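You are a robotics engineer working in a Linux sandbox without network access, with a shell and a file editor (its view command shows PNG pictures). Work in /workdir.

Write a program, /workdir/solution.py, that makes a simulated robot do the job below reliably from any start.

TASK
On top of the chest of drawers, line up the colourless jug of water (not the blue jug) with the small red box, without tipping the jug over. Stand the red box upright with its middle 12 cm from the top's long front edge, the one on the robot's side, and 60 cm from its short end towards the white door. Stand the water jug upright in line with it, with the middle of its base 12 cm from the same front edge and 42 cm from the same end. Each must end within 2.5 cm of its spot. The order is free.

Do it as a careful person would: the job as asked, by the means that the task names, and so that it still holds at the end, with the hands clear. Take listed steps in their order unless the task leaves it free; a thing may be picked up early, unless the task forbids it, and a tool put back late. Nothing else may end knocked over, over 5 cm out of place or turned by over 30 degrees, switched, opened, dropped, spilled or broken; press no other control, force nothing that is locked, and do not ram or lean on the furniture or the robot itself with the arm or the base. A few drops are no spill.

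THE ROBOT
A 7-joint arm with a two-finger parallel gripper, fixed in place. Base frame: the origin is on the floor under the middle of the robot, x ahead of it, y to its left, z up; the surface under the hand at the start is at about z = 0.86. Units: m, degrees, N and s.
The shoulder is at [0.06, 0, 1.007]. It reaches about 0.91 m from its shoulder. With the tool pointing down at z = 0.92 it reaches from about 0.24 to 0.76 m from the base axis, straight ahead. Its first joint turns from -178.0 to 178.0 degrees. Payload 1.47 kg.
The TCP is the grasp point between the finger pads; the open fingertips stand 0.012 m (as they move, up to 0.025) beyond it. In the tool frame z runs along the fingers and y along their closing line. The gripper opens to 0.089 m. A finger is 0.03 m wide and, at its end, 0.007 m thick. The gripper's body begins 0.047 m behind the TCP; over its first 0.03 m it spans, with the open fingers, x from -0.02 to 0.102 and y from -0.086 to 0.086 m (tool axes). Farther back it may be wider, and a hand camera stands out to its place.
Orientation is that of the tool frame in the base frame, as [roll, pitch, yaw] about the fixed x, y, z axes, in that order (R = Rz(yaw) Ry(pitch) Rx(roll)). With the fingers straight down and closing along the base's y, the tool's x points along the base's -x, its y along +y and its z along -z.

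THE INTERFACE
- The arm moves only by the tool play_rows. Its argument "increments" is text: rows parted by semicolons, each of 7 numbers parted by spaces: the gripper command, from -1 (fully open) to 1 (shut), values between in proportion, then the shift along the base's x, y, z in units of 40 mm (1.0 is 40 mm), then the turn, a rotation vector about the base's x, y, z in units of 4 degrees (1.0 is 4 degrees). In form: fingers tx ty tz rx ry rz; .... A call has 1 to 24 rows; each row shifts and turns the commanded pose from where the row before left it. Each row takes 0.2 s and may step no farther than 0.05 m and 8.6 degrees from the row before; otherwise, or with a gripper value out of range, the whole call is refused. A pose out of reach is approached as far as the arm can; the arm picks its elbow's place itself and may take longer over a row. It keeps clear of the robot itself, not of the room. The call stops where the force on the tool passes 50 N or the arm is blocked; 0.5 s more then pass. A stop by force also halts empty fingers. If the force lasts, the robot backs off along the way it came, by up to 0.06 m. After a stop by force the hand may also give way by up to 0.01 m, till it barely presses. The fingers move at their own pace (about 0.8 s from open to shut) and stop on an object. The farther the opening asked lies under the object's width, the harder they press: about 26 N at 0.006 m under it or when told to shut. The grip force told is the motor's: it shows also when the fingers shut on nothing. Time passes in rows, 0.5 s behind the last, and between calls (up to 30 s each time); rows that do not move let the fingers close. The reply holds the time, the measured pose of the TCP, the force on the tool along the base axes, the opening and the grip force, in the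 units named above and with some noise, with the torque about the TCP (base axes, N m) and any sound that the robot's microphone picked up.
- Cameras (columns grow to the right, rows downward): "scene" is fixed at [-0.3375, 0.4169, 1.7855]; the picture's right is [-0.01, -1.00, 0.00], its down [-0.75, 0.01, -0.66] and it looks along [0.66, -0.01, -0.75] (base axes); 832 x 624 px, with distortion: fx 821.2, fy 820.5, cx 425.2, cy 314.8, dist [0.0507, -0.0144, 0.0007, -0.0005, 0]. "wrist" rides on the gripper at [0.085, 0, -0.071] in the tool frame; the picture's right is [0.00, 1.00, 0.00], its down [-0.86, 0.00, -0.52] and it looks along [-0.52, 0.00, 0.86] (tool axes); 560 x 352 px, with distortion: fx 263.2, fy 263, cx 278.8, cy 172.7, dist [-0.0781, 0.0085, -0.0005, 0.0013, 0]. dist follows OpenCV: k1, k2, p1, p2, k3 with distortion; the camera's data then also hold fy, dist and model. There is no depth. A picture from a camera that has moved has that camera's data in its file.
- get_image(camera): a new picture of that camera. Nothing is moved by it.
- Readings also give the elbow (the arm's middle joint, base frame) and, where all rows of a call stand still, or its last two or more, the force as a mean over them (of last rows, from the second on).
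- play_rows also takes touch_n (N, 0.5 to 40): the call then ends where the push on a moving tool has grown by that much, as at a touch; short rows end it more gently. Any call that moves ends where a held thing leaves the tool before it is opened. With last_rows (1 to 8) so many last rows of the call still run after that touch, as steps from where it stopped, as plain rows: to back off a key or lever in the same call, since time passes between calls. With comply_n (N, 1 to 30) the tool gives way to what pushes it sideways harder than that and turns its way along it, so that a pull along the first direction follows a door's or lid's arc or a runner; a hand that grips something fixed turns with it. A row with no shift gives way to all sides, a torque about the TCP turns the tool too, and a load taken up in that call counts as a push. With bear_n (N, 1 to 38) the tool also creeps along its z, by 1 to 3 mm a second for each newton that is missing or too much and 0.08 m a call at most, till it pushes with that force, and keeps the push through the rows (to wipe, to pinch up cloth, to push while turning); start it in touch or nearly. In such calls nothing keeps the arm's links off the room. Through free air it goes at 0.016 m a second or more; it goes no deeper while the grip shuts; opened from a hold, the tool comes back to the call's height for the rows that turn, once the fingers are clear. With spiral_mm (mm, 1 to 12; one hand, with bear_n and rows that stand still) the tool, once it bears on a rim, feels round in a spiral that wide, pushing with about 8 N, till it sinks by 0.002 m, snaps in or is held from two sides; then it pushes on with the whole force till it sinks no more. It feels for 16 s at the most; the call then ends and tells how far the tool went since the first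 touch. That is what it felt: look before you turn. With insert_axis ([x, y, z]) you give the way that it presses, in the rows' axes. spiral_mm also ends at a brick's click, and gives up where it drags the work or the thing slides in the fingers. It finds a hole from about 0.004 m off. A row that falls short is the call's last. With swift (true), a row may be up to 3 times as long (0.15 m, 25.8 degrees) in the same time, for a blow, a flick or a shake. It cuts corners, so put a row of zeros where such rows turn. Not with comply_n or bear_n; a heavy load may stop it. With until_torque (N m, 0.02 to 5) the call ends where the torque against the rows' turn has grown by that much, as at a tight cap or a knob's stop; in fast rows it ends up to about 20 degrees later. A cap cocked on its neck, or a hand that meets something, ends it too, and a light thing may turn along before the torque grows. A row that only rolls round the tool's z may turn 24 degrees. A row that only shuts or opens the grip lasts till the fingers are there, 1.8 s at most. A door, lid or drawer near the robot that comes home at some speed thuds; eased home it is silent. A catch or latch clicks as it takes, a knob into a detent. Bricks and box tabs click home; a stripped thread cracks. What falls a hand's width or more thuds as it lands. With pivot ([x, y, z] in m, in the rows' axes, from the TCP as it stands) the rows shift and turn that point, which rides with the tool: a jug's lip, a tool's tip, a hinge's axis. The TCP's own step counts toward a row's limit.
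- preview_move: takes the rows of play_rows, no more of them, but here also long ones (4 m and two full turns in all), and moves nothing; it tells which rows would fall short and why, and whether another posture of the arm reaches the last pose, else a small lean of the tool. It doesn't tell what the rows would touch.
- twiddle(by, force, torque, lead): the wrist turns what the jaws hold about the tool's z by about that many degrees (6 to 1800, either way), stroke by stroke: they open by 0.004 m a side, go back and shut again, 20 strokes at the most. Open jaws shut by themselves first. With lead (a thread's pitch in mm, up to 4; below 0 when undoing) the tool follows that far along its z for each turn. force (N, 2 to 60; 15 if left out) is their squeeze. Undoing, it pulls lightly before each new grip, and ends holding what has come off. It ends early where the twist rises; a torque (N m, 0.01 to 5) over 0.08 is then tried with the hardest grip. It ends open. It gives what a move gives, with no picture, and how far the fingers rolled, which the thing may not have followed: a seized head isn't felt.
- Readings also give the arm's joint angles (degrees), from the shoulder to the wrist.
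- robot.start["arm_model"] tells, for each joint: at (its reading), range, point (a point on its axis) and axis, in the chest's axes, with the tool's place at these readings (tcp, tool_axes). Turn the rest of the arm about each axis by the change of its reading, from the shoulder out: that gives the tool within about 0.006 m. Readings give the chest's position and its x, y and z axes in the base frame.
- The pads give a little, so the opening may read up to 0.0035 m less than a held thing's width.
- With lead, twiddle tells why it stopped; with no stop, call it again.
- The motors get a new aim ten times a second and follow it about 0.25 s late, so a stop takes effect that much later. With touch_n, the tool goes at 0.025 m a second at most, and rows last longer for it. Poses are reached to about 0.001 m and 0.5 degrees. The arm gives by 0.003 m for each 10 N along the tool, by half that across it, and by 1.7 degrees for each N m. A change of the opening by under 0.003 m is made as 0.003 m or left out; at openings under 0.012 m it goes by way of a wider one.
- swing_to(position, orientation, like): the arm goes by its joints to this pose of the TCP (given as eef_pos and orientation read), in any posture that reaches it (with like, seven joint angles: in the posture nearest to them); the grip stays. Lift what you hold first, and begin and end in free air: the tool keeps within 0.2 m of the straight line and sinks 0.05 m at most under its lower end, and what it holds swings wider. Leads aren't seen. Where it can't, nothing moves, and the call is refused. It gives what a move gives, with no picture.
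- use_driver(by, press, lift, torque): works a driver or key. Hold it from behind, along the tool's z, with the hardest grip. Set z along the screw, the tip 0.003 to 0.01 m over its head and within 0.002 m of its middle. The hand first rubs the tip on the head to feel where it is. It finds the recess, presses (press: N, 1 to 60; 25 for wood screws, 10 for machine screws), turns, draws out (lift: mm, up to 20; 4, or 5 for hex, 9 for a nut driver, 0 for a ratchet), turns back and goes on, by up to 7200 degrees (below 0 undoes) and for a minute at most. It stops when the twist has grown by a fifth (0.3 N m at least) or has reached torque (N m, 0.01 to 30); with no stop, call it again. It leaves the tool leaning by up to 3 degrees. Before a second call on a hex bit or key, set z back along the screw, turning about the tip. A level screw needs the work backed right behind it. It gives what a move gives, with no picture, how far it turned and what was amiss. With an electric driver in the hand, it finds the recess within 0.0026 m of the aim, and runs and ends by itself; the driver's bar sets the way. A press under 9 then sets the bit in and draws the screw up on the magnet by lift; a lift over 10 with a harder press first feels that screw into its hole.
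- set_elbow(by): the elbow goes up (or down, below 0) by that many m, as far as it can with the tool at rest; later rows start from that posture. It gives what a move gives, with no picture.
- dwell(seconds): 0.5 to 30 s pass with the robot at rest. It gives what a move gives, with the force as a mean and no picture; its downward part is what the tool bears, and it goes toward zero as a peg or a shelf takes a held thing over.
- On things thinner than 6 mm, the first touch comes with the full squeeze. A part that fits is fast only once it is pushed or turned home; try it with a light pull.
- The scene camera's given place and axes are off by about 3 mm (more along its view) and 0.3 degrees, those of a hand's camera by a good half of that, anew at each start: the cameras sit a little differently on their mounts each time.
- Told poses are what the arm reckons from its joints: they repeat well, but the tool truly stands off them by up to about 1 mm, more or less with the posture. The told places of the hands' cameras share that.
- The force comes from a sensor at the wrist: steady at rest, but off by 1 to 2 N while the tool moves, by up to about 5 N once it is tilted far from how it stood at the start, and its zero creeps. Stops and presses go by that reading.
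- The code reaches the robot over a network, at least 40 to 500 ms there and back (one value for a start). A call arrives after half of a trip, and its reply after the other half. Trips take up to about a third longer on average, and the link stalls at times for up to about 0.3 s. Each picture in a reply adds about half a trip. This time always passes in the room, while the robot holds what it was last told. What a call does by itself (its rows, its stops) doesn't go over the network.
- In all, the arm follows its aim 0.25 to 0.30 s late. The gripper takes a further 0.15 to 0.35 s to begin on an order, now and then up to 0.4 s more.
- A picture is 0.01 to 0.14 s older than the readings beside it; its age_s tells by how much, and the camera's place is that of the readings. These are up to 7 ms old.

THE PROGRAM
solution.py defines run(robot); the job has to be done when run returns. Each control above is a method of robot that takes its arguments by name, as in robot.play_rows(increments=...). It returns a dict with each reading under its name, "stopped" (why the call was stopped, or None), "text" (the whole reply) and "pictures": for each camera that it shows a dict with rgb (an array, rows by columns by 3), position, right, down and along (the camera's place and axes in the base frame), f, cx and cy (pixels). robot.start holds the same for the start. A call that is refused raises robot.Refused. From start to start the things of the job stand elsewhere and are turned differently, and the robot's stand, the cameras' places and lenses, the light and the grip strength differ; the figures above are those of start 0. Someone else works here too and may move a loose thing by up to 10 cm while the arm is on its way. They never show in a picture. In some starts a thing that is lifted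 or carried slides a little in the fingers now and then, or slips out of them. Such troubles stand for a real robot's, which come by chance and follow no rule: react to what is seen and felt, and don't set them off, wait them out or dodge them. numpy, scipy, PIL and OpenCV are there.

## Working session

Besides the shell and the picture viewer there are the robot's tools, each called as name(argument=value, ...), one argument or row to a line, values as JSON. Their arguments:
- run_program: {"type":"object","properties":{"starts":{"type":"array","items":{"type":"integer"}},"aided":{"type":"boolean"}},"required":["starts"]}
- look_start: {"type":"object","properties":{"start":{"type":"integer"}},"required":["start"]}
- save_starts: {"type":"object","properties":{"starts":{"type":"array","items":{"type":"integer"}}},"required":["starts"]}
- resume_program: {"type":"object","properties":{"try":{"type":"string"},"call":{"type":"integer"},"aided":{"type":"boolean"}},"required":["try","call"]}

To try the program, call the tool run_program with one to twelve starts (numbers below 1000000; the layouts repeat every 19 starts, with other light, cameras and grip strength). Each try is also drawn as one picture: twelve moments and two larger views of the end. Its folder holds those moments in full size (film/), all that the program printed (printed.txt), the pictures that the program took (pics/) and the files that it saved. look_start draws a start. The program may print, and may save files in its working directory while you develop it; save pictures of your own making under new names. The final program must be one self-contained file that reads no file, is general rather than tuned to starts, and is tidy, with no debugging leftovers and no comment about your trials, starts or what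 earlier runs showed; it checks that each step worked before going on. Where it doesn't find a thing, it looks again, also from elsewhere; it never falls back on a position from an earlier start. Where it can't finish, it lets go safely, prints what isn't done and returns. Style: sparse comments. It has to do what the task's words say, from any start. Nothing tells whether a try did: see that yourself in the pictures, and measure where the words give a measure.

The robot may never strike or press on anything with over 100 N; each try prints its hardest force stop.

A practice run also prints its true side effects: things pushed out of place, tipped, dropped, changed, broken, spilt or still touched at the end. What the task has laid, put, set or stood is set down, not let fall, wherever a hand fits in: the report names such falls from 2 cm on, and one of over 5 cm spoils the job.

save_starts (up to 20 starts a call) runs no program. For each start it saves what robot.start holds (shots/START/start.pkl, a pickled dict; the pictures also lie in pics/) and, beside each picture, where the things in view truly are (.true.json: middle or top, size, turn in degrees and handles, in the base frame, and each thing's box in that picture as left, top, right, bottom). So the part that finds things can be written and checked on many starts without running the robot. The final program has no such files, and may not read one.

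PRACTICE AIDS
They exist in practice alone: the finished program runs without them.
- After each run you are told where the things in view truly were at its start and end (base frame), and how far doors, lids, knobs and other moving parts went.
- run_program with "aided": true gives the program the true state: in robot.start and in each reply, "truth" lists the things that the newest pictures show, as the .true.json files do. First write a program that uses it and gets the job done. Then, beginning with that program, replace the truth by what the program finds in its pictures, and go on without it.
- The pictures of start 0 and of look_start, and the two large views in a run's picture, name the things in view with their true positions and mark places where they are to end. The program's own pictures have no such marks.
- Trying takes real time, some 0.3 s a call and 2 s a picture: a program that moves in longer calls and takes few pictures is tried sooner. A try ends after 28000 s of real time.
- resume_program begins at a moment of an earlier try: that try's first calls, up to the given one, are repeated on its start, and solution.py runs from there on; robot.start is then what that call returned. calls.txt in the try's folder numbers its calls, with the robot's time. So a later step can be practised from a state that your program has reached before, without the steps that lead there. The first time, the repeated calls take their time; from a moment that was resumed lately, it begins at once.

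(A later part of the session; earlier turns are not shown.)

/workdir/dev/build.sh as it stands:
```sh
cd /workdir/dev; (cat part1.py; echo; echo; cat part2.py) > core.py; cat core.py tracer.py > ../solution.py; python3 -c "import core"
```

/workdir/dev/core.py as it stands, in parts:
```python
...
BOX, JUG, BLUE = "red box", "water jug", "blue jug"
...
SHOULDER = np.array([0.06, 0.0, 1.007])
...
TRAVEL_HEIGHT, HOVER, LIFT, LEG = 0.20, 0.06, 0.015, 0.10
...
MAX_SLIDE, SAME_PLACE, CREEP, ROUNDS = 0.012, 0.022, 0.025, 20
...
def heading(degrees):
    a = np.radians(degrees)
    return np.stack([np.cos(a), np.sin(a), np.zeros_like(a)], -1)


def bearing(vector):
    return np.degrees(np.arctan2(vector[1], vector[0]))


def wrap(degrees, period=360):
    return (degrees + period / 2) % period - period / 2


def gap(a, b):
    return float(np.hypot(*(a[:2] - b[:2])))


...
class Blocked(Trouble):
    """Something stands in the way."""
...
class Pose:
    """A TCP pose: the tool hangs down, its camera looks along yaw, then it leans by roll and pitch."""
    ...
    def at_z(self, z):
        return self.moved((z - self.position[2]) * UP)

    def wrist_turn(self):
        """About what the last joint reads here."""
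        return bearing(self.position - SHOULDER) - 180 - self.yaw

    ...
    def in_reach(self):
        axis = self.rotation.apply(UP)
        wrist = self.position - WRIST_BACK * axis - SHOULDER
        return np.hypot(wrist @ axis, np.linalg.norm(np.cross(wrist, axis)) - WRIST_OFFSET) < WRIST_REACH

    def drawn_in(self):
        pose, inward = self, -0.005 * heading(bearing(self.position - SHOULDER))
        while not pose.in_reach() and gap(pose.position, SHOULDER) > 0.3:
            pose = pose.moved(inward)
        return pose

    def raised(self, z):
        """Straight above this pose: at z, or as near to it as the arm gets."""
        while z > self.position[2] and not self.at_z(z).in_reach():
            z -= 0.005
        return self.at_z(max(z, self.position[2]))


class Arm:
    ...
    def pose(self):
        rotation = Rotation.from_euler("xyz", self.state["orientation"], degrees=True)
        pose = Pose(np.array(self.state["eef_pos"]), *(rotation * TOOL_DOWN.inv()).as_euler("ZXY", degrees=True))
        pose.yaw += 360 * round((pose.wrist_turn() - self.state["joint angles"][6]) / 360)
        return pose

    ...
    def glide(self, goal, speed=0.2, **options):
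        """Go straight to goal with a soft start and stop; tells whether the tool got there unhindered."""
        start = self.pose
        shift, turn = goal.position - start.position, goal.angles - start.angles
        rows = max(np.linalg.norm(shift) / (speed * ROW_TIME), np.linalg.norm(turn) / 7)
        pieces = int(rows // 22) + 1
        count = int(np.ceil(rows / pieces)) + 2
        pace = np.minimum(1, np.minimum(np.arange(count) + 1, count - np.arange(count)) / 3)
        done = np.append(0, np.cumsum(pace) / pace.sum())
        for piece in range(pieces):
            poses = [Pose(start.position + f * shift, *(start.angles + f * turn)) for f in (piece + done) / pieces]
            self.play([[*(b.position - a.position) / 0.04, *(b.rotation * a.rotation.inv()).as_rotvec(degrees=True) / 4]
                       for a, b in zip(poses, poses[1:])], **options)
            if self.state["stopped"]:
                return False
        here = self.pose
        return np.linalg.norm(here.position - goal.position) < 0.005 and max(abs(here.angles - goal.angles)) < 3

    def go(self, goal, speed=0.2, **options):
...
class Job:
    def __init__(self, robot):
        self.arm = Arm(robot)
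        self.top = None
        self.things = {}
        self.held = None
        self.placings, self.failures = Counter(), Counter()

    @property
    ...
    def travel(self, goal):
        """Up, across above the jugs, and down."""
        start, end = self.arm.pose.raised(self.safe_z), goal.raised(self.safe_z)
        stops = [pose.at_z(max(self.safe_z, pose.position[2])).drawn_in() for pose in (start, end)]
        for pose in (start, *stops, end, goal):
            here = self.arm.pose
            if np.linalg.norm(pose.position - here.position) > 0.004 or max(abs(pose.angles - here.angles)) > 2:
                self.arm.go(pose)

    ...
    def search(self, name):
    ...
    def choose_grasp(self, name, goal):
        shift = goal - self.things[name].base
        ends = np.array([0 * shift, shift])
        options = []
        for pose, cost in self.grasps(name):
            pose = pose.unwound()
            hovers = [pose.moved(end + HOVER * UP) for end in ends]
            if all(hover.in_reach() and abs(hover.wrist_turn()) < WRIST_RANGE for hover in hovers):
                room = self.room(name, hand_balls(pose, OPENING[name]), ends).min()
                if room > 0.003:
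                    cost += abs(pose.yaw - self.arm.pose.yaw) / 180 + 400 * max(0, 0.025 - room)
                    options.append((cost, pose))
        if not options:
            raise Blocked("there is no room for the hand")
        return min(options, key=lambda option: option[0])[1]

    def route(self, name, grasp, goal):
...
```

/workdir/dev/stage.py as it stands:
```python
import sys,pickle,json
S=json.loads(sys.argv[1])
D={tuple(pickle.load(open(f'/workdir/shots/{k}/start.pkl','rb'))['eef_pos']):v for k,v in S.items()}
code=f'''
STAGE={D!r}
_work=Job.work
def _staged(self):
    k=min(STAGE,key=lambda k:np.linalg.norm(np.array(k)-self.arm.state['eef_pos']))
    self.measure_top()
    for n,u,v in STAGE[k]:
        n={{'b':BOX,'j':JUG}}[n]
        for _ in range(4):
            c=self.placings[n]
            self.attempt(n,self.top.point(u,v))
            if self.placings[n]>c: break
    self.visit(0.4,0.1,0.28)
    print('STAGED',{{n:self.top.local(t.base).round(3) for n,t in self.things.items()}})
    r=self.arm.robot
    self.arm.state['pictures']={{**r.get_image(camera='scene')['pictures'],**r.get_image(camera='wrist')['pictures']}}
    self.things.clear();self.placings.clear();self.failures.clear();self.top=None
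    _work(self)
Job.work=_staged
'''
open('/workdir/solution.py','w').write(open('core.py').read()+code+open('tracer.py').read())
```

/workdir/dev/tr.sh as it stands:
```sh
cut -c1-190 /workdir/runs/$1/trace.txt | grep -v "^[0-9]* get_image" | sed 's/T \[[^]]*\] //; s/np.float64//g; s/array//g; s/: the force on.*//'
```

```bash
cd /workdir/dev; python3 - <<'E'
q=open('part2.py').read()
old=q[q.index("    def drawn_in(self):"):q.index("    def raised(self, z):")]
new='''    def drawn_in(self, attitudes=()):
        """Moved towards the shoulder until it is in reach, also when turned to any of the attitudes."""
        place, inward = self.position, -0.005 * heading(bearing(self.position - SHOULDER))
        while gap(place, SHOULDER) > 0.3 and not all(Pose(place, *a).in_reach() for a in (self.angles, *attitudes)):
            place = place + inward
        return Pose(place, *self.angles)

'''
q=q.replace(old,new)
q=q.replace('''        stops = [pose.at_z(max(self.safe_z, pose.position[2])).drawn_in() for pose in (start, end)]
''','''        attitudes = np.linspace(start.angles, end.angles, 12)
        stops = [pose.at_z(max(self.safe_z, pose.position[2])).drawn_in(attitudes) for pose in (start, end)]
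''')
q=q.replace('''    def wrist_turn(self):''','''    def near(self, other, distance, degrees):
        return (np.linalg.norm(self.position - other.position) < distance
                and max(abs(self.angles - other.angles)) < degrees)

    def wrist_turn(self):''')
q=q.replace('''        here = self.pose
        return np.linalg.norm(here.position - goal.position) < 0.005 and max(abs(here.angles - goal.angles)) < 3
''','''        return self.pose.near(goal, 0.005, 3)
''')
q=q.replace('''            here = self.arm.pose
            if np.linalg.norm(pose.position - here.position) > 0.004 or max(abs(pose.angles - here.angles)) > 2:
''','''            if not self.arm.pose.near(pose, 0.004, 2):
''')
q=q.replace('''        self.held = None
        self.placings''','''        self.held = None
        self.tried_grasps = []
        self.placings''')
q=q.replace('''                    options.append((cost, pose))
        if not options:
            raise Blocked("there is no room for the hand")
        return min(options, key=lambda option: option[0])[1]
''','''                    cost += 2 * sum(pose.near(tried, 0.008, 5) for tried in self.tried_grasps)
                    options.append((cost, pose))
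        if not options:
            raise Blocked("there is no grasp with room and in reach")
        self.tried_grasps.append(min(options, key=lambda option: option[0])[1])
        return self.tried_grasps[-1]
''')
open('part2.py','w').write(q)
E
sh build.sh; awk 'length>120{print FILENAME": "FNR": "length}' core.py; python3 stage.py '{"16":[["b",0.74,0.22]],"7":[["b",0.75,0.23]],"9":[["j",0.25,0.33]]}'
```

```text
(no output)
```

run_program(
  starts=[16,7,9],
  aided=true,
)

```text
start 16: the program ran to its end; ended at 161 s after 99 calls; force stops 0; side effects: none; picture: runs/015_start16/film.png
truly, at the start (base frame, m): red ring box middle [0.159, 0.611, 0.873], turned -141.0 degrees; stock chest top top [0.332, 0.474, 0.86], turned 45.0 degrees; water jug middle [0.511, 0.286, 0.928], turned -55.0 degrees
truly, at the end (base frame, m): red ring box middle [0.211, 0.553, 0.873], turned -141.0 degrees; stock chest top top [0.332, 0.474, 0.86], turned 45.0 degrees; water jug middle [0.349, 0.405, 0.928], turned -51.0 degrees; red ring box lid middle [0.211, 0.553, 0.89], turned to 0.0 degrees (shut 0.0, open 100.0)
truly, parts that move: wire drawer slides from 0 (shut) to 260 (open) mm: 0 at the start, 0 to 0 on the way, 0 at the end; red ring box lid turns from 0 (shut) to 100 (open) degrees: -0 at the start, -0 to 0.1 on the way, 0 at the end
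Moving the red box: it is not between the fingers.
STAGED {'red box': array([0.741, 0.22 , 0.   ]), 'water jug': array([ 0.22,  0.15, -0.  ]), 'blue jug': array([ 0.1  ,  0.315, -0.   ])}
Done: the red box stands 0.4 cm from its spot.
Done: the water jug stands 0.2 cm from its spot.

start 7: the program ran to its end; ended at 218 s after 146 calls; force stops 0; side effects: none; picture: runs/015_start7/film.png
truly, at the start (base frame, m): red ring box middle [0.189, 0.631, 0.873], turned -39.0 degrees; stock chest top top [0.332, 0.474, 0.86], turned 45.0 degrees; water jug middle [0.416, 0.493, 0.928], turned -55.0 degrees; jug of bath detergent middle [0.694, 0.297, 0.928], turned -45.0 degrees; wire drawer middle [0.538, 0.265, 0.78], slid to 0.0 (shut 0.0, open 0.26)
truly, at the end (base frame, m): red ring box middle [0.206, 0.55, 0.873], turned -38.0 degrees; stock chest top top [0.332, 0.474, 0.86], turned 45.0 degrees; water jug middle [0.345, 0.405, 0.928], turned -56.0 degrees; red ring box lid middle [0.206, 0.55, 0.89], turned to 0.0 degrees (shut 0.0, open 100.0); signets drawer middle [0.331, 0.472, 0.78], slid to 0.0 (shut 0.0, open 0.26); finished drawer middle [0.124, 0.679, 0.78], slid to 0.0 (shut 0.0, open 0.26)
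truly, parts that move: wire drawer slides from 0 (shut) to 260 (open) mm: 0 at the start, 0 to 0 on the way, 0 at the end; red ring box lid turns from 0 (shut) to 100 (open) degrees: -0 at the start, -0 to -0 on the way, 0 at the end; signets drawer slides from 0 (shut) to 260 (open) mm: 0 at the start, 0 to 0 on the way, 0 at the end; finished drawer slides from 0 (shut) to 260 (open) mm: 0 at the start, 0 to 0 on the way, 0 at the end; sheet drawer slides from 0 (shut) to 260 (open) mm: 0 at the start, 0 to 0 on the way, 0 at the end; stones drawer slides from 0 (shut) to 260 (open) mm: 0 at the start, 0 to 0 on the way, 0 at the end; scrap drawer slides from 0 (shut) to 260 (open) mm: 0 at the start, 0 to 0 on the way, 0 at the end; orders drawer slides from 0 (shut) to 260 (open) mm: 0 at the start, 0 to 0 on the way, 0 at the end
STAGED {'red box': array([0.749, 0.229, 0.   ]), 'water jug': array([0.432, 0.23 , 0.   ]), 'blue jug': array([0.099, 0.284, 0.   ])}
Moving the red box: stopped in row 10: the force on the tool changed by as much as was asked; the commanded pose now lies on the row's line, as far along as the tool got.
Moving the water jug: stopped in row 9: the force on the tool changed by as much as was asked; the commanded pose now lies on the row's line, as far along as the tool got.
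Moving the water jug: stopped in row 7: the force on the tool changed by as much as was asked; the commanded pose now lies on the row's line, as far along as the tool got.
Done: the red box stands 0.2 cm from its spot.
Done: the water jug stands 0.3 cm from its spot.

start 9: the program ran to its end; ended at 143 s after 93 calls; force stops 0; side effects: none; picture: runs/015_start9/film.png
truly, at the start (base frame, m): red ring box middle [0.156, 0.607, 0.873], turned -13.0 degrees; stock chest top top [0.332, 0.474, 0.86], turned 45.0 degrees; water jug middle [0.425, 0.454, 0.928], turned -55.0 degrees; wire drawer middle [0.538, 0.265, 0.78], slid to 0.0 (shut 0.0, open 0.26); jug of bath detergent middle [0.721, 0.325, 0.928], turned -45.0 degrees; signets drawer middle [0.331, 0.472, 0.78], slid to 0.0 (shut 0.0, open 0.26)
truly, at the end (base frame, m): red ring box middle [0.208, 0.553, 0.873], turned -13.0 degrees; stock chest top top [0.332, 0.474, 0.86], turned 45.0 degrees; water jug middle [0.347, 0.409, 0.928], turned -50.0 degrees; red ring box lid middle [0.207, 0.553, 0.89], turned to -0.0 degrees (shut 0.0, open 100.0); signets drawer middle [0.331, 0.472, 0.78], slid to 0.0 (shut 0.0, open 0.26); finished drawer middle [0.124, 0.679, 0.78], slid to 0.0 (shut 0.0, open 0.26)
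truly, parts that move: wire drawer slides from 0 (shut) to 260 (open) mm: 0 at the start, 0 to 0 on the way, 0 at the end; signets drawer slides from 0 (shut) to 260 (open) mm: 0 at the start, 0 to 0 on the way, 0 at the end; red ring box lid turns from 0 (shut) to 100 (open) degrees: -0 at the start, -0 to -0 on the way, -0 at the end; finished drawer slides from 0 (shut) to 260 (open) mm: 0 at the start, 0 to 0 on the way, 0 at the end; stones drawer slides from 0 (shut) to 260 (open) mm: 0 at the start, 0 to 0 on the way, 0 at the end; tools drawer slides from 0 (shut) to 260 (open) mm: 0 at the start, 0 to 0 on the way, 0 at the end; sheet drawer slides from 0 (shut) to 260 (open) mm: 0 at the start, 0 to 0 on the way, 0 at the end; orders drawer slides from 0 (shut) to 260 (open) mm: 0 at the start, 0 to 0 on the way, 0 at the end
Moving the water jug: its way is blocked.
Moving the water jug: its way is blocked.
Moving the water jug: its way is blocked.
Moving the water jug: its way is blocked.
STAGED {'red box': array([ 0.666,  0.122, -0.   ]), 'water jug': array([0.398, 0.207, 0.   ]), 'blue jug': array([0.098, 0.322, 0.   ])}
Done: the red box stands 0.2 cm from its spot.
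Done: the water jug stands 0.4 cm from its spot.
```

```bash
cd /workdir/dev; sh build.sh; for r in 015_start7 014_start9 013_start6 013_start4 013_start3 012_start106; do echo == $r; sh tr.sh $r | grep -v "seen\|grasp\|route" | awk '{a[NR]=$0} END{for(i=1;i<=NR;i++) if(a[i]~/stopped/ && (a[i+1]~/stopped/||a[i+2]~/stopped/||a[i+3]~/stopped/) && !(a[i-1]~/stopped/||a[i-2]~/stopped/)){for(j=i-3;j<=i+3;j++) print a[j]; print "--"}}' | sed 's/ j -\?[0-9.]* -\?[0-9.]*//'; done
```

```text
== 015_start7
53 play 79.3 [0.177, 0.7319, 0.907] [-179.4, -16.0, 51.3] F [0.1, 0.1, -0.2] w 0.0535 22.7  
      TRUE red ring box [0.179, 0.732, 0.888] -38.0 0
   inhand red box [ 0.0007  0.0002 -0.0334] exp [ 0.0006  0.0002 -0.0336] 
55 play 82.0 [0.1819, 0.7, 0.906] [-179.5, -16.0, 51.3] F [-0.2, -0.1, -0.3] w 0.0535 23.2 stopped in row 10
      TRUE red ring box [0.185, 0.701, 0.876] -38.0 7
56 play 83.5 [0.1819, 0.7, 0.906] [-179.5, -16.0, 51.3] F [0.2, -0.4, 0.8] w 0.0535 22.7 stopped in row 5
57 play 85.4 [0.1819, 0.7, 0.906] [-179.5, -16.0, 51.3] F [0.2, 0.0, 0.1] w 0.0888 0.0  
--
97 play 147.7 [0.335, 0.432, 0.9916] [176.3, 0.0, 134.8] F [0.4, 0.1, -5.2] w 0.0063 28.3  
      TRUE water jug [0.38, 0.448, 0.943] -57.0 0
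   inhand water jug [ 0.0326  0.0324 -0.116 ] exp [ 0.033  0.033 -0.117] 0.43
99 play 150.2 [0.317, 0.4091, 0.9915] [176.2, 0.0, 135.0] F [0.1, 0.4, -4.9] w 0.0063 27.8 stopped in row 9
      TRUE water jug [0.363, 0.426, 0.941] -56.0 0
100 play 152.7 [0.3163, 0.4087, 0.9781] [176.3, 0.0, 135.0] F [-0.1, -0.3, -4.4] w 0.0063 27.4 stopped in row 9
      TRUE water jug [0.362, 0.425, 0.928] -56.0 0
--
117 play 176.8 [0.3171, 0.4081, 0.9911] [176.6, 0.2, 134.8] F [0.1, -0.1, -5.2] w 0.0063 27.9  
      TRUE water jug [0.362, 0.424, 0.942] -57.0 0
   inhand water jug [ 0.0332  0.0324 -0.1174] exp [ 0.0337  0.0327 -0.1174] 0.44
119 play 178.9 [0.3054, 0.3948, 0.9912] [176.4, 0.2, 134.8] F [0.2, 0.2, -5.2] w 0.0059 27.3 stopped in row 7
      TRUE water jug [0.353, 0.411, 0.936] -54.0 0
120 play 180.8 [0.3048, 0.3947, 0.9831] [176.3, 0.2, 134.8] F [0.2, -0.2, -4.4] w 0.0059 28.2 stopped in row 7
      TRUE water jug [0.352, 0.411, 0.928] -54.0 0
--
== 014_start9
== 013_start6
      TRUE red ring box [0.146, 0.347, 0.888] 145.0 0
      TRUE red ring box [0.146, 0.347, 0.887] 145.0 0
   inhand red box [ 0.0007 -0.001  -0.0304] exp [ 0.0009 -0.0011 -0.0301] 
57 play 110.7 [0.1892, 0.3915, 0.902] [-180.0, -0.1, 145.3] F [0.5, 0.0, -0.1] w 0.0496 14.6 stopped in row 16
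      TRUE red ring box [0.189, 0.392, 0.873] 145.0 0
58 play 112.5 [0.1892, 0.3915, 0.9019] [180.0, -0.1, 145.4] F [0.4, 0.3, -0.2] w 0.0496 14.9 stopped in row 3
59 play 114.8 [0.1893, 0.3913, 0.9019] [180.0, -0.1, 145.4] F [0.3, 0.2, -0.4] w 0.0888 0.1  
--
== 013_start4
32 play 47.1 [0.2572, 0.3952, 0.9045] [180.0, 8.1, 140.4] F [-0.6, -0.4, -0.1] w 0.0532 22.6  
      TRUE red ring box [0.259, 0.396, 0.888] 51.0 0
   inhand red box [ 0.0018 -0.0002 -0.0314] exp [ 0.0021 -0.0005 -0.0315] 
34 play 50.9 [0.3169, 0.3809, 0.9044] [-179.9, 8.1, 140.5] F [-0.1, -0.1, 0.4] w 0.0535 23.2 stopped in row 15
      TRUE red ring box [0.314, 0.385, 0.873] 51.0 0
35 play 52.1 [0.3168, 0.381, 0.9044] [-179.9, 8.1, 140.5] F [-0.1, -0.4, 0.2] w 0.0535 23.1 stopped in row 3
36 play 53.9 [0.3168, 0.381, 0.9044] [-179.9, 8.1, 140.5] F [-0.1, -0.4, 0.0] w 0.0885 0.0  
--
== 013_start3
      TRUE water jug [0.475, 0.271, 0.943] -56.0 0
      TRUE water jug [0.475, 0.271, 0.942] -56.0 0
   inhand water jug [ 0.0338  0.0331 -0.1162] exp [ 0.0338  0.0329 -0.1152] 0.41
20 play 39.4 [0.3849, 0.2778, 0.992] [176.2, -0.2, 135.2] F [-0.6, 0.1, -3.2] w 0.0095 2.9 stopped in row 14
      TRUE water jug [0.427, 0.292, 0.931] -56.0 5
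21 play 41.6 [0.384, 0.2772, 0.9849] [176.0, -0.3, 135.2] F [-0.2, 0.2, -4.5] w 0.0063 27.9 stopped in row 6
      TRUE water jug [0.43, 0.295, 0.928] -56.0 1
--
== 012_start106
41 play 70.1 [0.3166, 0.2927, 0.9931] [176.3, 0.2, 134.9] F [0.1, -0.3, -5.5] w 0.0065 27.8  
      TRUE water jug [0.363, 0.31, 0.944] -55.0 0
   inhand water jug [ 0.0334  0.0322 -0.1173] exp [ 0.0342  0.0326 -0.1184] 0.5
43 play 74.0 [0.283, 0.3341, 0.992] [176.3, 0.2, 134.9] F [-0.1, 0.1, -5.6] w 0.0061 27.8 stopped in row 14
      TRUE water jug [0.33, 0.352, 0.937] -52.0 0
44 play 76.3 [0.2835, 0.3348, 0.982] [176.2, 0.3, 134.9] F [-0.2, -0.2, -4.5] w 0.0061 27.4 stopped in row 8
      TRUE water jug [0.331, 0.352, 0.928] -52.0 0
--
```

```bash
cd /workdir/dev; for r in ../runs/009* ../runs/01[012]*; do c=$(grep -c " w 0.05[23]" $r/trace.txt); [ $c -gt 0 ] && echo $r $c; done; python3 - <<'E'
from common import *
import core as M,re
# clasp as known at each box grasp
for run in sorted(glob.glob('../runs/009*')+glob.glob('../runs/01[012]*')):
    L=open(run+'/trace.txt').read().split('\n');o=[]
    for i,l in enumerate(L):
        if 'TRUE red ring box [' in l: y=float(l.split()[-2])
        m=re.search(r"'red box': \(array\(.*?\), (\S+), (\w+)\)",l)
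        if m: k=(float(m[1]),m[2])
        if 'grasp red' in l: o.append('%d%s'%(M.wrap(k[0]-y-180),'' if k[1]=='True' else '?'))
    print(run[8:],o,end=' | ')
E
```

```text
009_start1 ['0'] | 009_start2 ['0'] | 009_start3 ['0'] | 009_start4 ['0'] | 009_start5 ['0'] | 009_start6 ['0', '0?'] | 009_start7 ['0'] | 009_start8 ['0'] | 010_start11 ['0'] | 010_start12 ['0'] | 010_start13 ['0', '0', '0'] | 010_start14 ['0', '0', '0'] | 010_start16 ['0'] | 010_start17 ['0'] | 010_start18 ['0'] | 010_start9 ['0'] | 011_start121 ['0'] | 011_start131 ['0'] | 011_start153 ['0'] | 011_start159 ['0', '0'] | 011_start169 ['0'] | 011_start172 ['0', '0'] | 012_start100 ['0', '0'] | 012_start101 ['0', '0'] | 012_start102 ['0'] | 012_start103 ['0'] | 012_start104 ['0'] | 012_start105 ['0'] | 012_start106 ['0'] | 012_start107 ['0', '0'] | 012_start108 ['0'] | 012_start109 ['0'] | 
```

```bash
cd /workdir/dev; cat > fault.py <<'E'

def _failing(name, n, when=lambda *a, **k: True):
    old = globals()[name]
    left = [n]
    def f(*a, **k):
        if when(*a, **k) and left[0] > 0:
            left[0] -= 1
            return None
        return old(*a, **k)
    globals()[name] = f
_r0 = run
_armed = []
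def run(robot):
    x = robot.start['joint angles'][0]
    if x > 90:
        _failing('rough_top', 1); _failing('fit_top', 1); _failing('find_jug', 14, lambda p, t, n: n == JUG)
    else:
        _failing('find_box', 27)
    _r0(robot)
E
cat core.py fault.py tracer.py > ../solution.py; cat t_rough.py; python3 t_rough.py 2>&1 | tail -12
```

```text
from common import *
import part1 as M
E=[]
for i in ids:
    d,T=load(i);ps=pics(d,M);t=M.rough_top(ps)
    if t is None: print(i,'none');continue
    e=truetop(T,M).local(t.point(.46,.15))-[.46,.15,0]
    E.append([*e[:2],t.facing-45])
    if max(abs(e))>.02 or abs(t.facing-45)>2: print(i,e,t.facing)
print(np.mean(E,0),np.std(E,0),np.abs(E).max(0))
129 [-0.0397  0.0003  0.    ] 45.0
171 [-0.0202 -0.0002  0.    ] 45.0
[ 0.0003 -0.0022 -0.0303] [0.0089 0.0043 0.3   ] [0.0397 0.0109 1.5   ]
```

run_program(
  starts=[12,0],
  aided=true,
)

```text
start 12: the program ran to its end; ended at 107 s after 75 calls; force stops 0; side effects: none; picture: runs/016_start12/film.png
truly, at the start (base frame, m): red ring box middle [0.116, 0.516, 0.873], turned -33.0 degrees; stock chest top top [0.297, 0.368, 0.86], turned 45.0 degrees; water jug middle [0.4, 0.17, 0.928], turned -55.0 degrees; red ring box lid middle [0.116, 0.516, 0.89], turned to -0.0 degrees (shut 0.0, open 100.0); finished drawer middle [0.088, 0.573, 0.78], slid to 0.0 (shut 0.0, open 0.26)
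truly, at the end (base frame, m): red ring box middle [0.173, 0.445, 0.873], turned -33.0 degrees; stock chest top top [0.297, 0.368, 0.86], turned 45.0 degrees; water jug middle [0.314, 0.3, 0.928], turned -56.0 degrees; red ring box lid middle [0.173, 0.445, 0.89], turned to 0.0 degrees (shut 0.0, open 100.0)
truly, parts that move: red ring box lid turns from 0 (shut) to 100 (open) degrees: -0 at the start, -0 to -0 on the way, 0 at the end; finished drawer slides from 0 (shut) to 260 (open) mm: 0 at the start, 0 to 0 on the way, 0 at the end; wire drawer slides from 0 (shut) to 260 (open) mm: 0 at the start, 0 to 0 on the way, 0 at the end; signets drawer slides from 0 (shut) to 260 (open) mm: 0 at the start, 0 to 0 on the way, 0 at the end
Moving the red box: it is no longer where it was.
Done: the red box stands 0.2 cm from its spot.
Done: the water jug stands 0.1 cm from its spot.

start 0: the program ran to its end; ended at 151 s after 91 calls; force stops 0; side effects: none; picture: runs/016_start0/film.png
truly, at the start (base frame, m): red ring box middle [0.132, 0.518, 0.873], turned 45.0 degrees; stock chest top top [0.297, 0.368, 0.86], turned 45.0 degrees; water jug middle [0.59, 0.087, 0.928], turned -55.0 degrees; jug of bath detergent middle [0.705, 0.2, 0.928], turned -45.0 degrees; wire drawer middle [0.502, 0.159, 0.78], slid to 0.0 (shut 0.0, open 0.26); signets drawer middle [0.295, 0.366, 0.78], slid to 0.0 (shut 0.0, open 0.26)
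truly, at the end (base frame, m): red ring box middle [0.174, 0.441, 0.873], turned 45.0 degrees; stock chest top top [0.297, 0.368, 0.86], turned 45.0 degrees; water jug middle [0.315, 0.299, 0.928], turned -56.0 degrees; red ring box lid middle [0.174, 0.441, 0.89], turned to -0.0 degrees (shut 0.0, open 100.0); signets drawer middle [0.295, 0.366, 0.78], slid to 0.0 (shut 0.0, open 0.26); finished drawer middle [0.088, 0.573, 0.78], slid to 0.0 (shut 0.0, open 0.26)
truly, parts that move: wire drawer slides from 0 (shut) to 260 (open) mm: 0 at the start, 0 to 0 on the way, 0 at the end; signets drawer slides from 0 (shut) to 260 (open) mm: 0 at the start, 0 to 0 on the way, 0 at the end; red ring box lid turns from 0 (shut) to 100 (open) degrees: -0 at the start, -0 to -0 on the way, -0 at the end; finished drawer slides from 0 (shut) to 260 (open) mm: 0 at the start, 0 to 0 on the way, 0 at the end; sheet drawer slides from 0 (shut) to 260 (open) mm: 0 at the start, 0 to 0 on the way, 0 at the end; tools drawer slides from 0 (shut) to 260 (open) mm: 0 at the start, 0 to 0 on the way, 0 at the end; stones drawer slides from 0 (shut) to 260 (open) mm: 0 at the start, 0 to 0 on the way, 0 at the end; scrap drawer slides from 0 (shut) to 260 (open) mm: 0 at the start, 0 to 0 on the way, 0 at the end
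Done: the red box stands 0.3 cm from its spot.
Done: the water jug stands 0.2 cm from its spot.
```

```bash
cd /workdir/dev; sh build.sh; cp core.py ../solution.py; sed -n 1,40p ../solution.py; echo ...; sed -n '/^class Trouble/,$p' ../solution.py
```

```text
"""Line up the water jug with the red box on top of the chest of drawers."""
from collections import Counter
from contextlib import suppress
from dataclasses import dataclass

import cv2
import numpy as np
from scipy.optimize import least_squares
from scipy.spatial.transform import Rotation

BOX, JUG, BLUE = "red box", "water jug", "blue jug"
SPOTS = {BOX: (0.60, 0.12), JUG: (0.42, 0.12)}  # from the door end, from the front edge

TOP_Z, TOP_LENGTH, TOP_DEPTH = 0.86, 0.92, 0.42
BOX_WIDTH, BOX_HEIGHT, BOX_ROUNDING = 0.051, 0.037, 0.006
RIM_RADIUS, RIM_HEIGHT, WALL_SLOPE, HANDLE_REACH = 0.051, 0.135, 3.5, 0.095

SHOULDER = np.array([0.06, 0.0, 1.007])
WRIST_BACK, WRIST_OFFSET, WRIST_REACH, WRIST_RANGE = 0.247, 0.076, 0.632, 158

FULL_OPENING, ROW_TIME = 0.089, 0.2
TOOL_DOWN = Rotation.from_euler("xyz", [180, 0, 180], degrees=True)

TRAVEL_HEIGHT, HOVER, LIFT, LEG = 0.20, 0.06, 0.015, 0.10
VIEW_HEIGHT = {BOX: 0.20, JUG: 0.235}
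SURVEY = ((0.14, 0.28, 0.0), (0.38, 0.33, 10.0), (0.62, 0.32, 20.0))  # from the door end, height, pitch
GRASP_HEIGHT = {BOX: 0.028, JUG: RIM_HEIGHT - 0.018}
OPENING = {BOX: FULL_OPENING, JUG: 0.044}
SQUEEZE = {BOX: BOX_WIDTH - 0.007, JUG: 0.0}
HELD_OPENING = {BOX: (0.046, 0.057), JUG: (0.002, 0.011)}
MAX_SLIDE, SAME_PLACE, CREEP, ROUNDS = 0.012, 0.022, 0.025, 20
TOLERANCES = (0.006, 0.012, 0.018)  # after no, one and more complete placings

UP = np.array([0.0, 0.0, 1.0])


def heading(degrees):
    a = np.radians(degrees)
    return np.stack([np.cos(a), np.sin(a), np.zeros_like(a)], -1)

...
class Trouble(Exception):
    """A step did not work out."""


class Blocked(Trouble):
    """Something stands in the way."""


@dataclass
class Pose:
    """A TCP pose: the tool hangs down, its camera looks along yaw, then it leans by roll and pitch."""
    position: np.ndarray
    yaw: float
    roll: float = 0.0
    pitch: float = 0.0

    @property
    def angles(self):
        return np.array([self.yaw, self.roll, self.pitch])

    @property
    def rotation(self):
        return Rotation.from_euler("ZXY", self.angles, degrees=True) * TOOL_DOWN

    def moved(self, by):
        return Pose(self.position + by, *self.angles)

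    def at_z(self, z):
        return self.moved((z - self.position[2]) * UP)

    def near(self, other, distance, degrees):
        return (np.linalg.norm(self.position - other.position) < distance
                and max(abs(self.angles - other.angles)) < degrees)

    def wrist_turn(self):
        """About what the last joint reads here."""
        return bearing(self.position - SHOULDER) - 180 - self.yaw

    def unwound(self):
        return Pose(self.position, self.yaw + self.wrist_turn() - wrap(self.wrist_turn()), self.roll, self.pitch)

    def in_reach(self):
        axis = self.rotation.apply(UP)
        wrist = self.position - WRIST_BACK * axis - SHOULDER
        return np.hypot(wrist @ axis, np.linalg.norm(np.cross(wrist, axis)) - WRIST_OFFSET) < WRIST_REACH

    def drawn_in(self, attitudes=()):
        """Moved towards the shoulder until it is in reach, also when turned to any of the attitudes."""
        place, inward = self.position, -0.005 * heading(bearing(self.position - SHOULDER))
        while gap(place, SHOULDER) > 0.3 and not all(Pose(place, *a).in_reach() for a in (self.angles, *attitudes)):
            place = place + inward
        return Pose(place, *self.angles)

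    def raised(self, z):
        """Straight above this pose: at z, or as near to it as the arm gets."""
        while z > self.position[2] and not self.at_z(z).in_reach():
            z -= 0.005
        return self.at_z(max(z, self.position[2]))


class Arm:
    def __init__(self, robot):
        self.robot, self.state, self.grip = robot, robot.start, -1.0

    @property
    def pose(self):
        rotation = Rotation.from_euler("xyz", self.state["orientation"], degrees=True)
        pose = Pose(np.array(self.state["eef_pos"]), *(rotation * TOOL_DOWN.inv()).as_euler("ZXY", degrees=True))
        pose.yaw += 360 * round((pose.wrist_turn() - self.state["joint angles"][6]) / 360)
        return pose

    @property
    def opening(self):
        return self.state["gripper_width"]

    @property
    def load(self):
        return -self.state["wrist_force"][2]

    def play(self, rows, **options):
        text = ";".join(" ".join(f"{value:.4f}" for value in (self.grip, *row)) for row in rows)
        self.state = self.robot.play_rows(increments=text, **options)

    def set_opening(self, width):
        self.grip = float(np.clip(1 - 2 * width / FULL_OPENING, -1, 1))
        self.play(np.zeros((3, 6)))

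    def open_to(self, width):
        for _ in range(3):
            if abs(self.opening - width) < 0.005:
                return
            self.set_opening(width)
        raise Trouble("the fingers do not move as told")

    def glide(self, goal, speed=0.2, **options):
        """Go straight to goal with a soft start and stop; tells whether the tool got there unhindered."""
        start = self.pose
        shift, turn = goal.position - start.position, goal.angles - start.angles
        rows = max(np.linalg.norm(shift) / (speed * ROW_TIME), np.linalg.norm(turn) / 7)
        pieces = int(rows // 22) + 1
        count = int(np.ceil(rows / pieces)) + 2
        pace = np.minimum(1, np.minimum(np.arange(count) + 1, count - np.arange(count)) / 3)
        done = np.append(0, np.cumsum(pace) / pace.sum())
        for piece in range(pieces):
            poses = [Pose(start.position + f * shift, *(start.angles + f * turn)) for f in (piece + done) / pieces]
            self.play([[*(b.position - a.position) / 0.04, *(b.rotation * a.rotation.inv()).as_rotvec(degrees=True) / 4]
                       for a, b in zip(poses, poses[1:])], **options)
            if self.state["stopped"]:
                return False
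        return self.pose.near(goal, 0.005, 3)

    def go(self, goal, speed=0.2, **options):
        if not self.glide(goal, speed, **options):
            raise Trouble(self.state["stopped"] or "the arm fell short")

    def picture(self, camera, pictures=None):
        data = (pictures or self.robot.get_image(camera=camera)["pictures"])[camera]
        pose = self.pose
        if camera == "wrist":
            return Picture(data, finger_corners(pose.position, pose.rotation, self.opening))
        return Picture(data, arm_corners(pose.position, pose.rotation, np.array(self.state["elbow"])))


def columns(name, thing):
    """A thing as upright cylinders: x, y, z of the upper end, radius."""
    if name == BOX:
        return [[*thing.base + BOX_HEIGHT * UP, BOX_WIDTH * 0.71]]
    rim = thing.base + RIM_HEIGHT * UP
    if not thing.turn_seen:
        return [[*rim, HANDLE_REACH]]
    return [[*rim, RIM_RADIUS + 0.002]] + [[*rim + out * heading(thing.turn), 0.012] for out in (0.065, 0.083)]


def hand_balls(pose, opening):
    """The hand as balls: x, y, z, radius."""
    half = opening / 2
    balls = [(0, side * y, z, r) for side in (1, -1) for y, z, r in (
        (half, 0.005, 0.017), (half + 0.008, -0.022, 0.020), (half + 0.018, -0.050, 0.025), (0.062, -0.075, 0.026))]
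    balls += [(0, 0, -0.09, 0.045), (0.088, 0, -0.073, 0.027), (0.06, 0, -0.11, 0.03),
              (-0.04, 0, -0.125, 0.04), (0, 0, -0.17, 0.06), (0, 0, -0.25, 0.07)]
    balls = np.array(balls)
    return np.column_stack([pose.position + pose.rotation.apply(balls[:, :3]), balls[:, 3]])


class Job:
    def __init__(self, robot):
        self.arm = Arm(robot)
        self.top = None
        self.things = {}
        self.held = None
        self.tried_grasps = []
        self.placings, self.failures = Counter(), Counter()

    @property
    def safe_z(self):
        return (self.top.corner[2] if self.top else TOP_Z) + TRAVEL_HEIGHT

    def spot(self, name):
        return self.top.point(*SPOTS[name])

    def miss(self, name):
        return gap(self.things[name].base, self.spot(name)) if name in self.things else np.inf

    def places(self):
        """A grid of places that are well on the top."""
        grid = np.meshgrid(np.arange(0.08, TOP_LENGTH - 0.07, 0.04), np.arange(0.07, TOP_DEPTH - 0.07, 0.03))
        return self.top.point(*grid).reshape(-1, 3)

    def note(self, picture, rough=False):
        """Update what is known from a picture; returns the things that it shows."""
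        seen = {}
        for name in (BOX, JUG, BLUE):
            if name == self.held:
                continue
            thing = find_box(picture, self.top) if name == BOX else find_jug(picture, self.top, name)
            if thing is None:
                continue
            known = self.things.get(name)
            if known and gap(known.base, thing.base) < SAME_PLACE:
                if rough:
                    thing = known
                elif known.turn_seen and not thing.turn_seen:
                    turn = known.turn + (wrap(thing.turn - known.turn, 90) if name == BOX else 0)
                    thing = Thing(thing.base, turn, True)
            seen[name] = self.things[name] = thing
        return seen

    def look(self, camera="wrist"):
        return self.note(self.arm.picture(camera), rough=camera != "wrist")

    def travel(self, goal):
        """Up, across above the jugs, and down."""
        start, end = self.arm.pose.raised(self.safe_z), goal.raised(self.safe_z)
        attitudes = np.linspace(start.angles, end.angles, 12)
        stops = [pose.at_z(max(self.safe_z, pose.position[2])).drawn_in(attitudes) for pose in (start, end)]
        for pose in (start, *stops, end, goal):
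            if not self.arm.pose.near(pose, 0.004, 2):
                self.arm.go(pose)

    def visit(self, along, inward, up, pitch=0.0, turn=0.0):
        """Bring the open hand over the top, with its camera looking towards the door end."""
        self.arm.open_to(FULL_OPENING)
        place = self.top.point(along, np.clip(inward, 0.06, TOP_DEPTH - 0.13), TRAVEL_HEIGHT)
        pose = Pose(place, self.top.facing - 90 + turn, 0.0, pitch).unwound()
        self.travel(pose.raised(self.top.corner[2] + up).drawn_in())

    def measure_top(self):
        pictures = [self.arm.picture(camera, self.arm.state["pictures"]) for camera in ("scene", "wrist")]
        first = pictures[0]
        for attempt in range(4):
            self.top = rough_top(pictures)
            if self.top is None:
                pose = self.arm.pose
                self.travel(Pose(pose.position, pose.yaw - 60).unwound().raised(TOP_Z + 0.35))
                pictures += [self.arm.picture("scene"), self.arm.picture("wrist")]
                continue
            views = []
            for along, up, pitch in SURVEY:
                self.visit(along + (0, 0.05, -0.05, 0.1)[attempt], 0.15, up, pitch)
                views.append(self.arm.picture("wrist"))
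            pictures += views
            self.top = fit_top(views, rough_top(pictures) or self.top)
            if self.top:
                self.note(first, rough=True)
                for picture in views:
                    self.note(picture)
                return
        raise Trouble("the edges of the top were not found")

    def search(self, name):
        self.things.pop(name, None)
        if name in self.look("scene"):
            return
        for inward, turn in ((0.15, 0.0), (0.28, 0.0), (0.15, -90.0)):
            for along in (0.75, 0.55, 0.35, 0.15):
                self.visit(along, inward, 0.32, 15.0, turn)
                if name in self.look() or name in self.look("scene"):
                    return
        raise Trouble(f"the {name} was not found")

    def locate(self, name):
        """Look at the thing from straight above it."""
        for turn in (0.0, 0.0, -45.0, -90.0, 0.0):
            if name not in self.things:
                self.search(name)
            expected = self.things[name].base
            self.visit(*self.top.local(expected)[:2], VIEW_HEIGHT[name], turn=turn)
            thing = self.look().get(name)
            if thing is None:
                self.search(name)
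            elif gap(thing.base, expected) < 0.04 and (thing.turn_seen or name == BOX):
                return thing
        raise Trouble(f"no clear view of the {name}")

    def room(self, name, balls, shifts):
        """For each shift of the balls, their distance to the wall and the other things."""
        centres = balls[:, :3] + shifts[:, None]
        room = TOP_DEPTH - self.top.local(centres)[..., 1]
        for other, thing in self.things.items():
            for x, y, z, radius in columns(other, thing) if other != name else ():
                aside = np.hypot(centres[..., 0] - x, centres[..., 1] - y) - radius
                above = centres[..., 2] - z
                room = np.minimum(room, np.where(above > 0, np.hypot(np.maximum(aside, 0), above), aside))
        return (room - balls[:, 3]).min(1)

    def grasps(self, name):
        """Possible grasps with their drawbacks: the box by two sides, the jug by its wall."""
        thing = self.things[name]
        middle = thing.base + GRASP_HEIGHT[name] * UP
        wall = RIM_RADIUS - 0.0015 - (RIM_HEIGHT - GRASP_HEIGHT[JUG]) * np.tan(np.radians(WALL_SLOPE))
        for pitch in (0.0, 8.0, -8.0, 16.0, -16.0, 24.0, -24.0):
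            if name == BOX:
                for turn in (0, 90, 180, 270):
                    on_clasp = thing.turn_seen and turn % 180
                    pose = Pose(middle + 0.0003 * abs(pitch) * UP, thing.turn + turn, 0.0, pitch)
                    yield pose, abs(pitch) / 4 + (5 if on_clasp else 0)
                continue
            for turn in range(0, 360, 15):
                spoke = self.top.facing + turn
                for side in (1, -1) if abs(wrap(spoke - thing.turn)) >= 60 else ():
                    pose = Pose(middle + wall * heading(spoke), spoke + 90 * side, WALL_SLOPE * side, pitch)
                    yield pose, abs(pitch) / 4 + abs(turn - 180) / 180

    def choose_grasp(self, name, goal):
        shift = goal - self.things[name].base
        ends = np.array([0 * shift, shift])
        options = []
        for pose, cost in self.grasps(name):
            pose = pose.unwound()
            hovers = [pose.moved(end + HOVER * UP) for end in ends]
            if all(hover.in_reach() and abs(hover.wrist_turn()) < WRIST_RANGE for hover in hovers):
                room = self.room(name, hand_balls(pose, OPENING[name]), ends).min()
                if room > 0.003:
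                    cost += abs(pose.yaw - self.arm.pose.yaw) / 180 + 400 * max(0, 0.025 - room)
                    cost += 2 * sum(pose.near(tried, 0.008, 5) for tried in self.tried_grasps)
                    options.append((cost, pose))
        if not options:
            raise Blocked("there is no grasp with room and in reach")
        self.tried_grasps.append(min(options, key=lambda option: option[0])[1])
        return self.tried_grasps[-1]

    def route(self, name, grasp, goal):
        """The shortest way to goal, with one bend at most, that keeps clear; as places of the thing's base."""
        thing = self.things[name]
        carried = np.array(columns(name, thing))
        carried[:, 2] = thing.base[2]
        balls = np.vstack([carried, hand_balls(grasp, OPENING[name])])
        first, last = self.room(name, balls, np.array([thing.base, goal]) - thing.base)
        options = []
        for way in [[thing.base, goal]] + [[thing.base, bend, goal] for bend in self.places()]:
            legs = list(zip(way, way[1:]))
            places = np.vstack([np.linspace(a, b, int(gap(a, b) / 0.01) + 2) for a, b in legs])
            room = self.room(name, balls, places - thing.base)
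            if room.min() > min(0.008, first - 0.002) and last > 0:
                cost = sum(gap(a, b) for a, b in legs) + 0.03 * len(legs) + np.maximum(0, 0.03 - room).sum()
                options.append((cost, legs))
        if not options:
            raise Blocked("its way is blocked")
        legs = min(options, key=lambda option: option[0])[1]
        return [place for a, b in legs for place in np.linspace(a, b, int(gap(a, b) / LEG) + 2)[1:]]

    def offset_in_hand(self, name, expected):
        """Where the thing's base is from the TCP, seen from close by; None if it isn't about where expected."""
        picture, tcp = self.arm.picture("wrist"), self.arm.pose.position
        if name == BOX:
            box = find_box(picture, self.top, tcp + expected)
            return box and box.base - tcp
        rim, share = fit_rim(picture, picture.red, tcp + expected + RIM_HEIGHT * UP, free_height=True)
        return rim - RIM_HEIGHT * UP - tcp if share > 0.2 else None

    def approach(self, name, goal):
        """Get the open fingers round the thing; gives its offset from the TCP and its way to goal."""
        arm = self.arm
        planned = self.locate(name)
        grasp = self.choose_grasp(name, goal)
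        arm.open_to(OPENING[name])
        self.travel(grasp.moved(HOVER * UP))
        thing = self.look().get(name)
        if thing is None or gap(thing.base, planned.base) > SAME_PLACE:
            raise Trouble("it is no longer where it was")
        twist = wrap(thing.turn - planned.turn, 90 if name == BOX else 360)
        if abs(twist) > 20:
            raise Trouble("it is no longer turned as it was")
        grasp = grasp.moved(thing.base - planned.base)
        grasp.yaw += twist if name == BOX else 0
        if self.room(name, hand_balls(grasp, OPENING[name]), np.zeros((1, 3)))[0] < 0:
            raise Blocked("something stands too near it")
        way = self.route(name, grasp, goal)
        arm.go(grasp.moved((HOVER - 0.008) * UP))
        arm.go(grasp, CREEP, touch_n=5)
        expected = thing.base - arm.pose.position
        offset = self.offset_in_hand(name, expected)
        if offset is None or gap(offset, expected) > 0.008:
            raise Trouble("it is not between the fingers")
        return offset, way

    def check_hold(self, name, expected):
        narrowest, widest = HELD_OPENING[name]
        if not narrowest < self.arm.opening < widest:
            raise Trouble("it is not held")
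        offset = self.offset_in_hand(name, expected)
        if offset is None:
            raise Trouble("it is not seen in the fingers")
        return offset

    def carry(self, name, goal):
        """Take the thing and carry it low and slowly to goal, watching and feeling the hold on the way."""
        arm = self.arm
        offset, way = self.approach(name, goal)
        empty, self.held = arm.load, name
        arm.set_opening(SQUEEZE[name])
        first = offset = self.check_hold(name, offset)
        grasp = arm.pose
        start = grasp.position + first
        for place, guard in [(start, {})] + [(place, {"touch_n": 2.5}) for place in way]:
            arm.go(Pose(np.append(place[:2], start[2] + LIFT) - offset, *grasp.angles), CREEP, **guard)
            offset = self.check_hold(name, offset)
            self.things[name].base = self.top.point(*self.top.local(arm.pose.position + offset)[:2])
            if np.linalg.norm(offset - first) > MAX_SLIDE:
                raise Trouble("it has slid in the fingers")
            if name == JUG and arm.load - empty < 1.5:
                raise Trouble("its weight is not on the hand")

    def let_go(self):
        """Set down what is held, open the fingers and draw the hand straight up."""
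        arm, name = self.arm, self.held
        if name:
            if arm.opening > HELD_OPENING[name][0]:
                arm.glide(arm.pose.at_z(self.top.corner[2] + GRASP_HEIGHT[name] - 0.004), CREEP / 2, touch_n=4)
            arm.open_to(OPENING[name])
            self.held = None
        if arm.pose.position[2] < self.safe_z - 0.005:
            arm.glide(arm.pose.raised(self.safe_z), 0.08)

    def attempt(self, name, goal):
        """One go at moving the thing; False if something stood in the way."""
        blocked = False
        try:
            self.carry(name, goal)
            self.placings[name] += 1
        except (Trouble, self.arm.robot.Refused) as trouble:
            print(f"Moving the {name}: {trouble}.")
            self.failures[name] += 1
            blocked = isinstance(trouble, Blocked)
        self.let_go()
        return not blocked

    def make_way(self):
        """Stand the jug aside, clear of the box and its spot."""
        jug = self.locate(JUG)
        taken = [self.spot(BOX)] + [thing.base for name, thing in self.things.items() if name != JUG]
        free = [place for place in self.places() if all(gap(place, other) > 0.22 for other in taken)]
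        if free:
            self.attempt(JUG, min(free, key=lambda place: gap(place, jug.base)))

    def review(self):
        """Look at the spots with the hand clear; gives the things that are not on theirs yet."""
        self.visit(SPOTS[BOX][0] - 0.04, SPOTS[BOX][1], 0.3)
        seen = self.look()
        for name in SPOTS:
            if name not in seen and self.miss(name) < SAME_PLACE:
                self.locate(name)
        return [name for name in SPOTS if self.miss(name) > TOLERANCES[min(self.placings[name], 2)]]

    def work(self):
        self.measure_top()
        wanted = [BOX, JUG]
        for _ in range(ROUNDS):
            wanted.sort(key=lambda name: self.failures[name] // 4)
            if not any(self.attempt(name, self.spot(name)) for name in wanted) and BOX in wanted:
                self.make_way()
            wanted = self.review()
            if not wanted:
                return


def run(robot):
    job = Job(robot)
    try:
        job.work()
    except (Trouble, robot.Refused) as trouble:
        print(f"Not done: the box and the jug are not known to be lined up ({trouble}).")
        with suppress(Trouble, robot.Refused):
            job.let_go()
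        return
    for name in SPOTS:
        miss = job.miss(name)
        where = f"stands {miss * 100:.1f} cm from its spot" if np.isfinite(miss) else "was not found"
        print(f"{'Done' if miss <= TOLERANCES[-1] else 'Not done'}: the {name} {where}.")
```

```bash
cd /workdir/dev; python3 - <<'E'
p=open('part1.py').read()
p=p.replace("TRAVEL_HEIGHT, HOVER, LIFT, LEG = 0.20, 0.06, 0.015, 0.10\n","TRAVEL_HEIGHT, HOVER, LIFT = 0.20, 0.06, 0.015\nCREEP, LEG = 0.025, 0.10  # speed near things, and the way between two looks at a held thing\n")
p=p.replace("MAX_SLIDE, SAME_PLACE, CREEP, ROUNDS = 0.012, 0.022, 0.025, 20\n","MAX_SLIDE, SAME_PLACE = 0.012, 0.022\n")
p=p.replace("# after no, one and more complete placings\n","# after no, one and more complete placings\nROUNDS = 20\n")
open('part1.py','w').write(p)
E
sh build.sh; cp core.py ../solution.py; cd ..; python3 -c "import solution"; grep -n "open(\|DBG\|pickle\|truth" solution.py; grep -n "#" solution.py; md5sum solution.py
```

```text
12:SPOTS = {BOX: (0.60, 0.12), JUG: (0.42, 0.12)}  # from the door end, from the front edge
25:CREEP, LEG = 0.025, 0.10  # speed near things, and the way between two looks at a held thing
27:SURVEY = ((0.14, 0.28, 0.0), (0.38, 0.33, 10.0), (0.62, 0.32, 20.0))  # from the door end, height, pitch
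33:TOLERANCES = (0.006, 0.012, 0.018)  # after no, one and more complete placings
64:        # Seen from the chest's front, the white door is on the right.
444db2bab500a5e5caae6f09c1812e7d  solution.py
```

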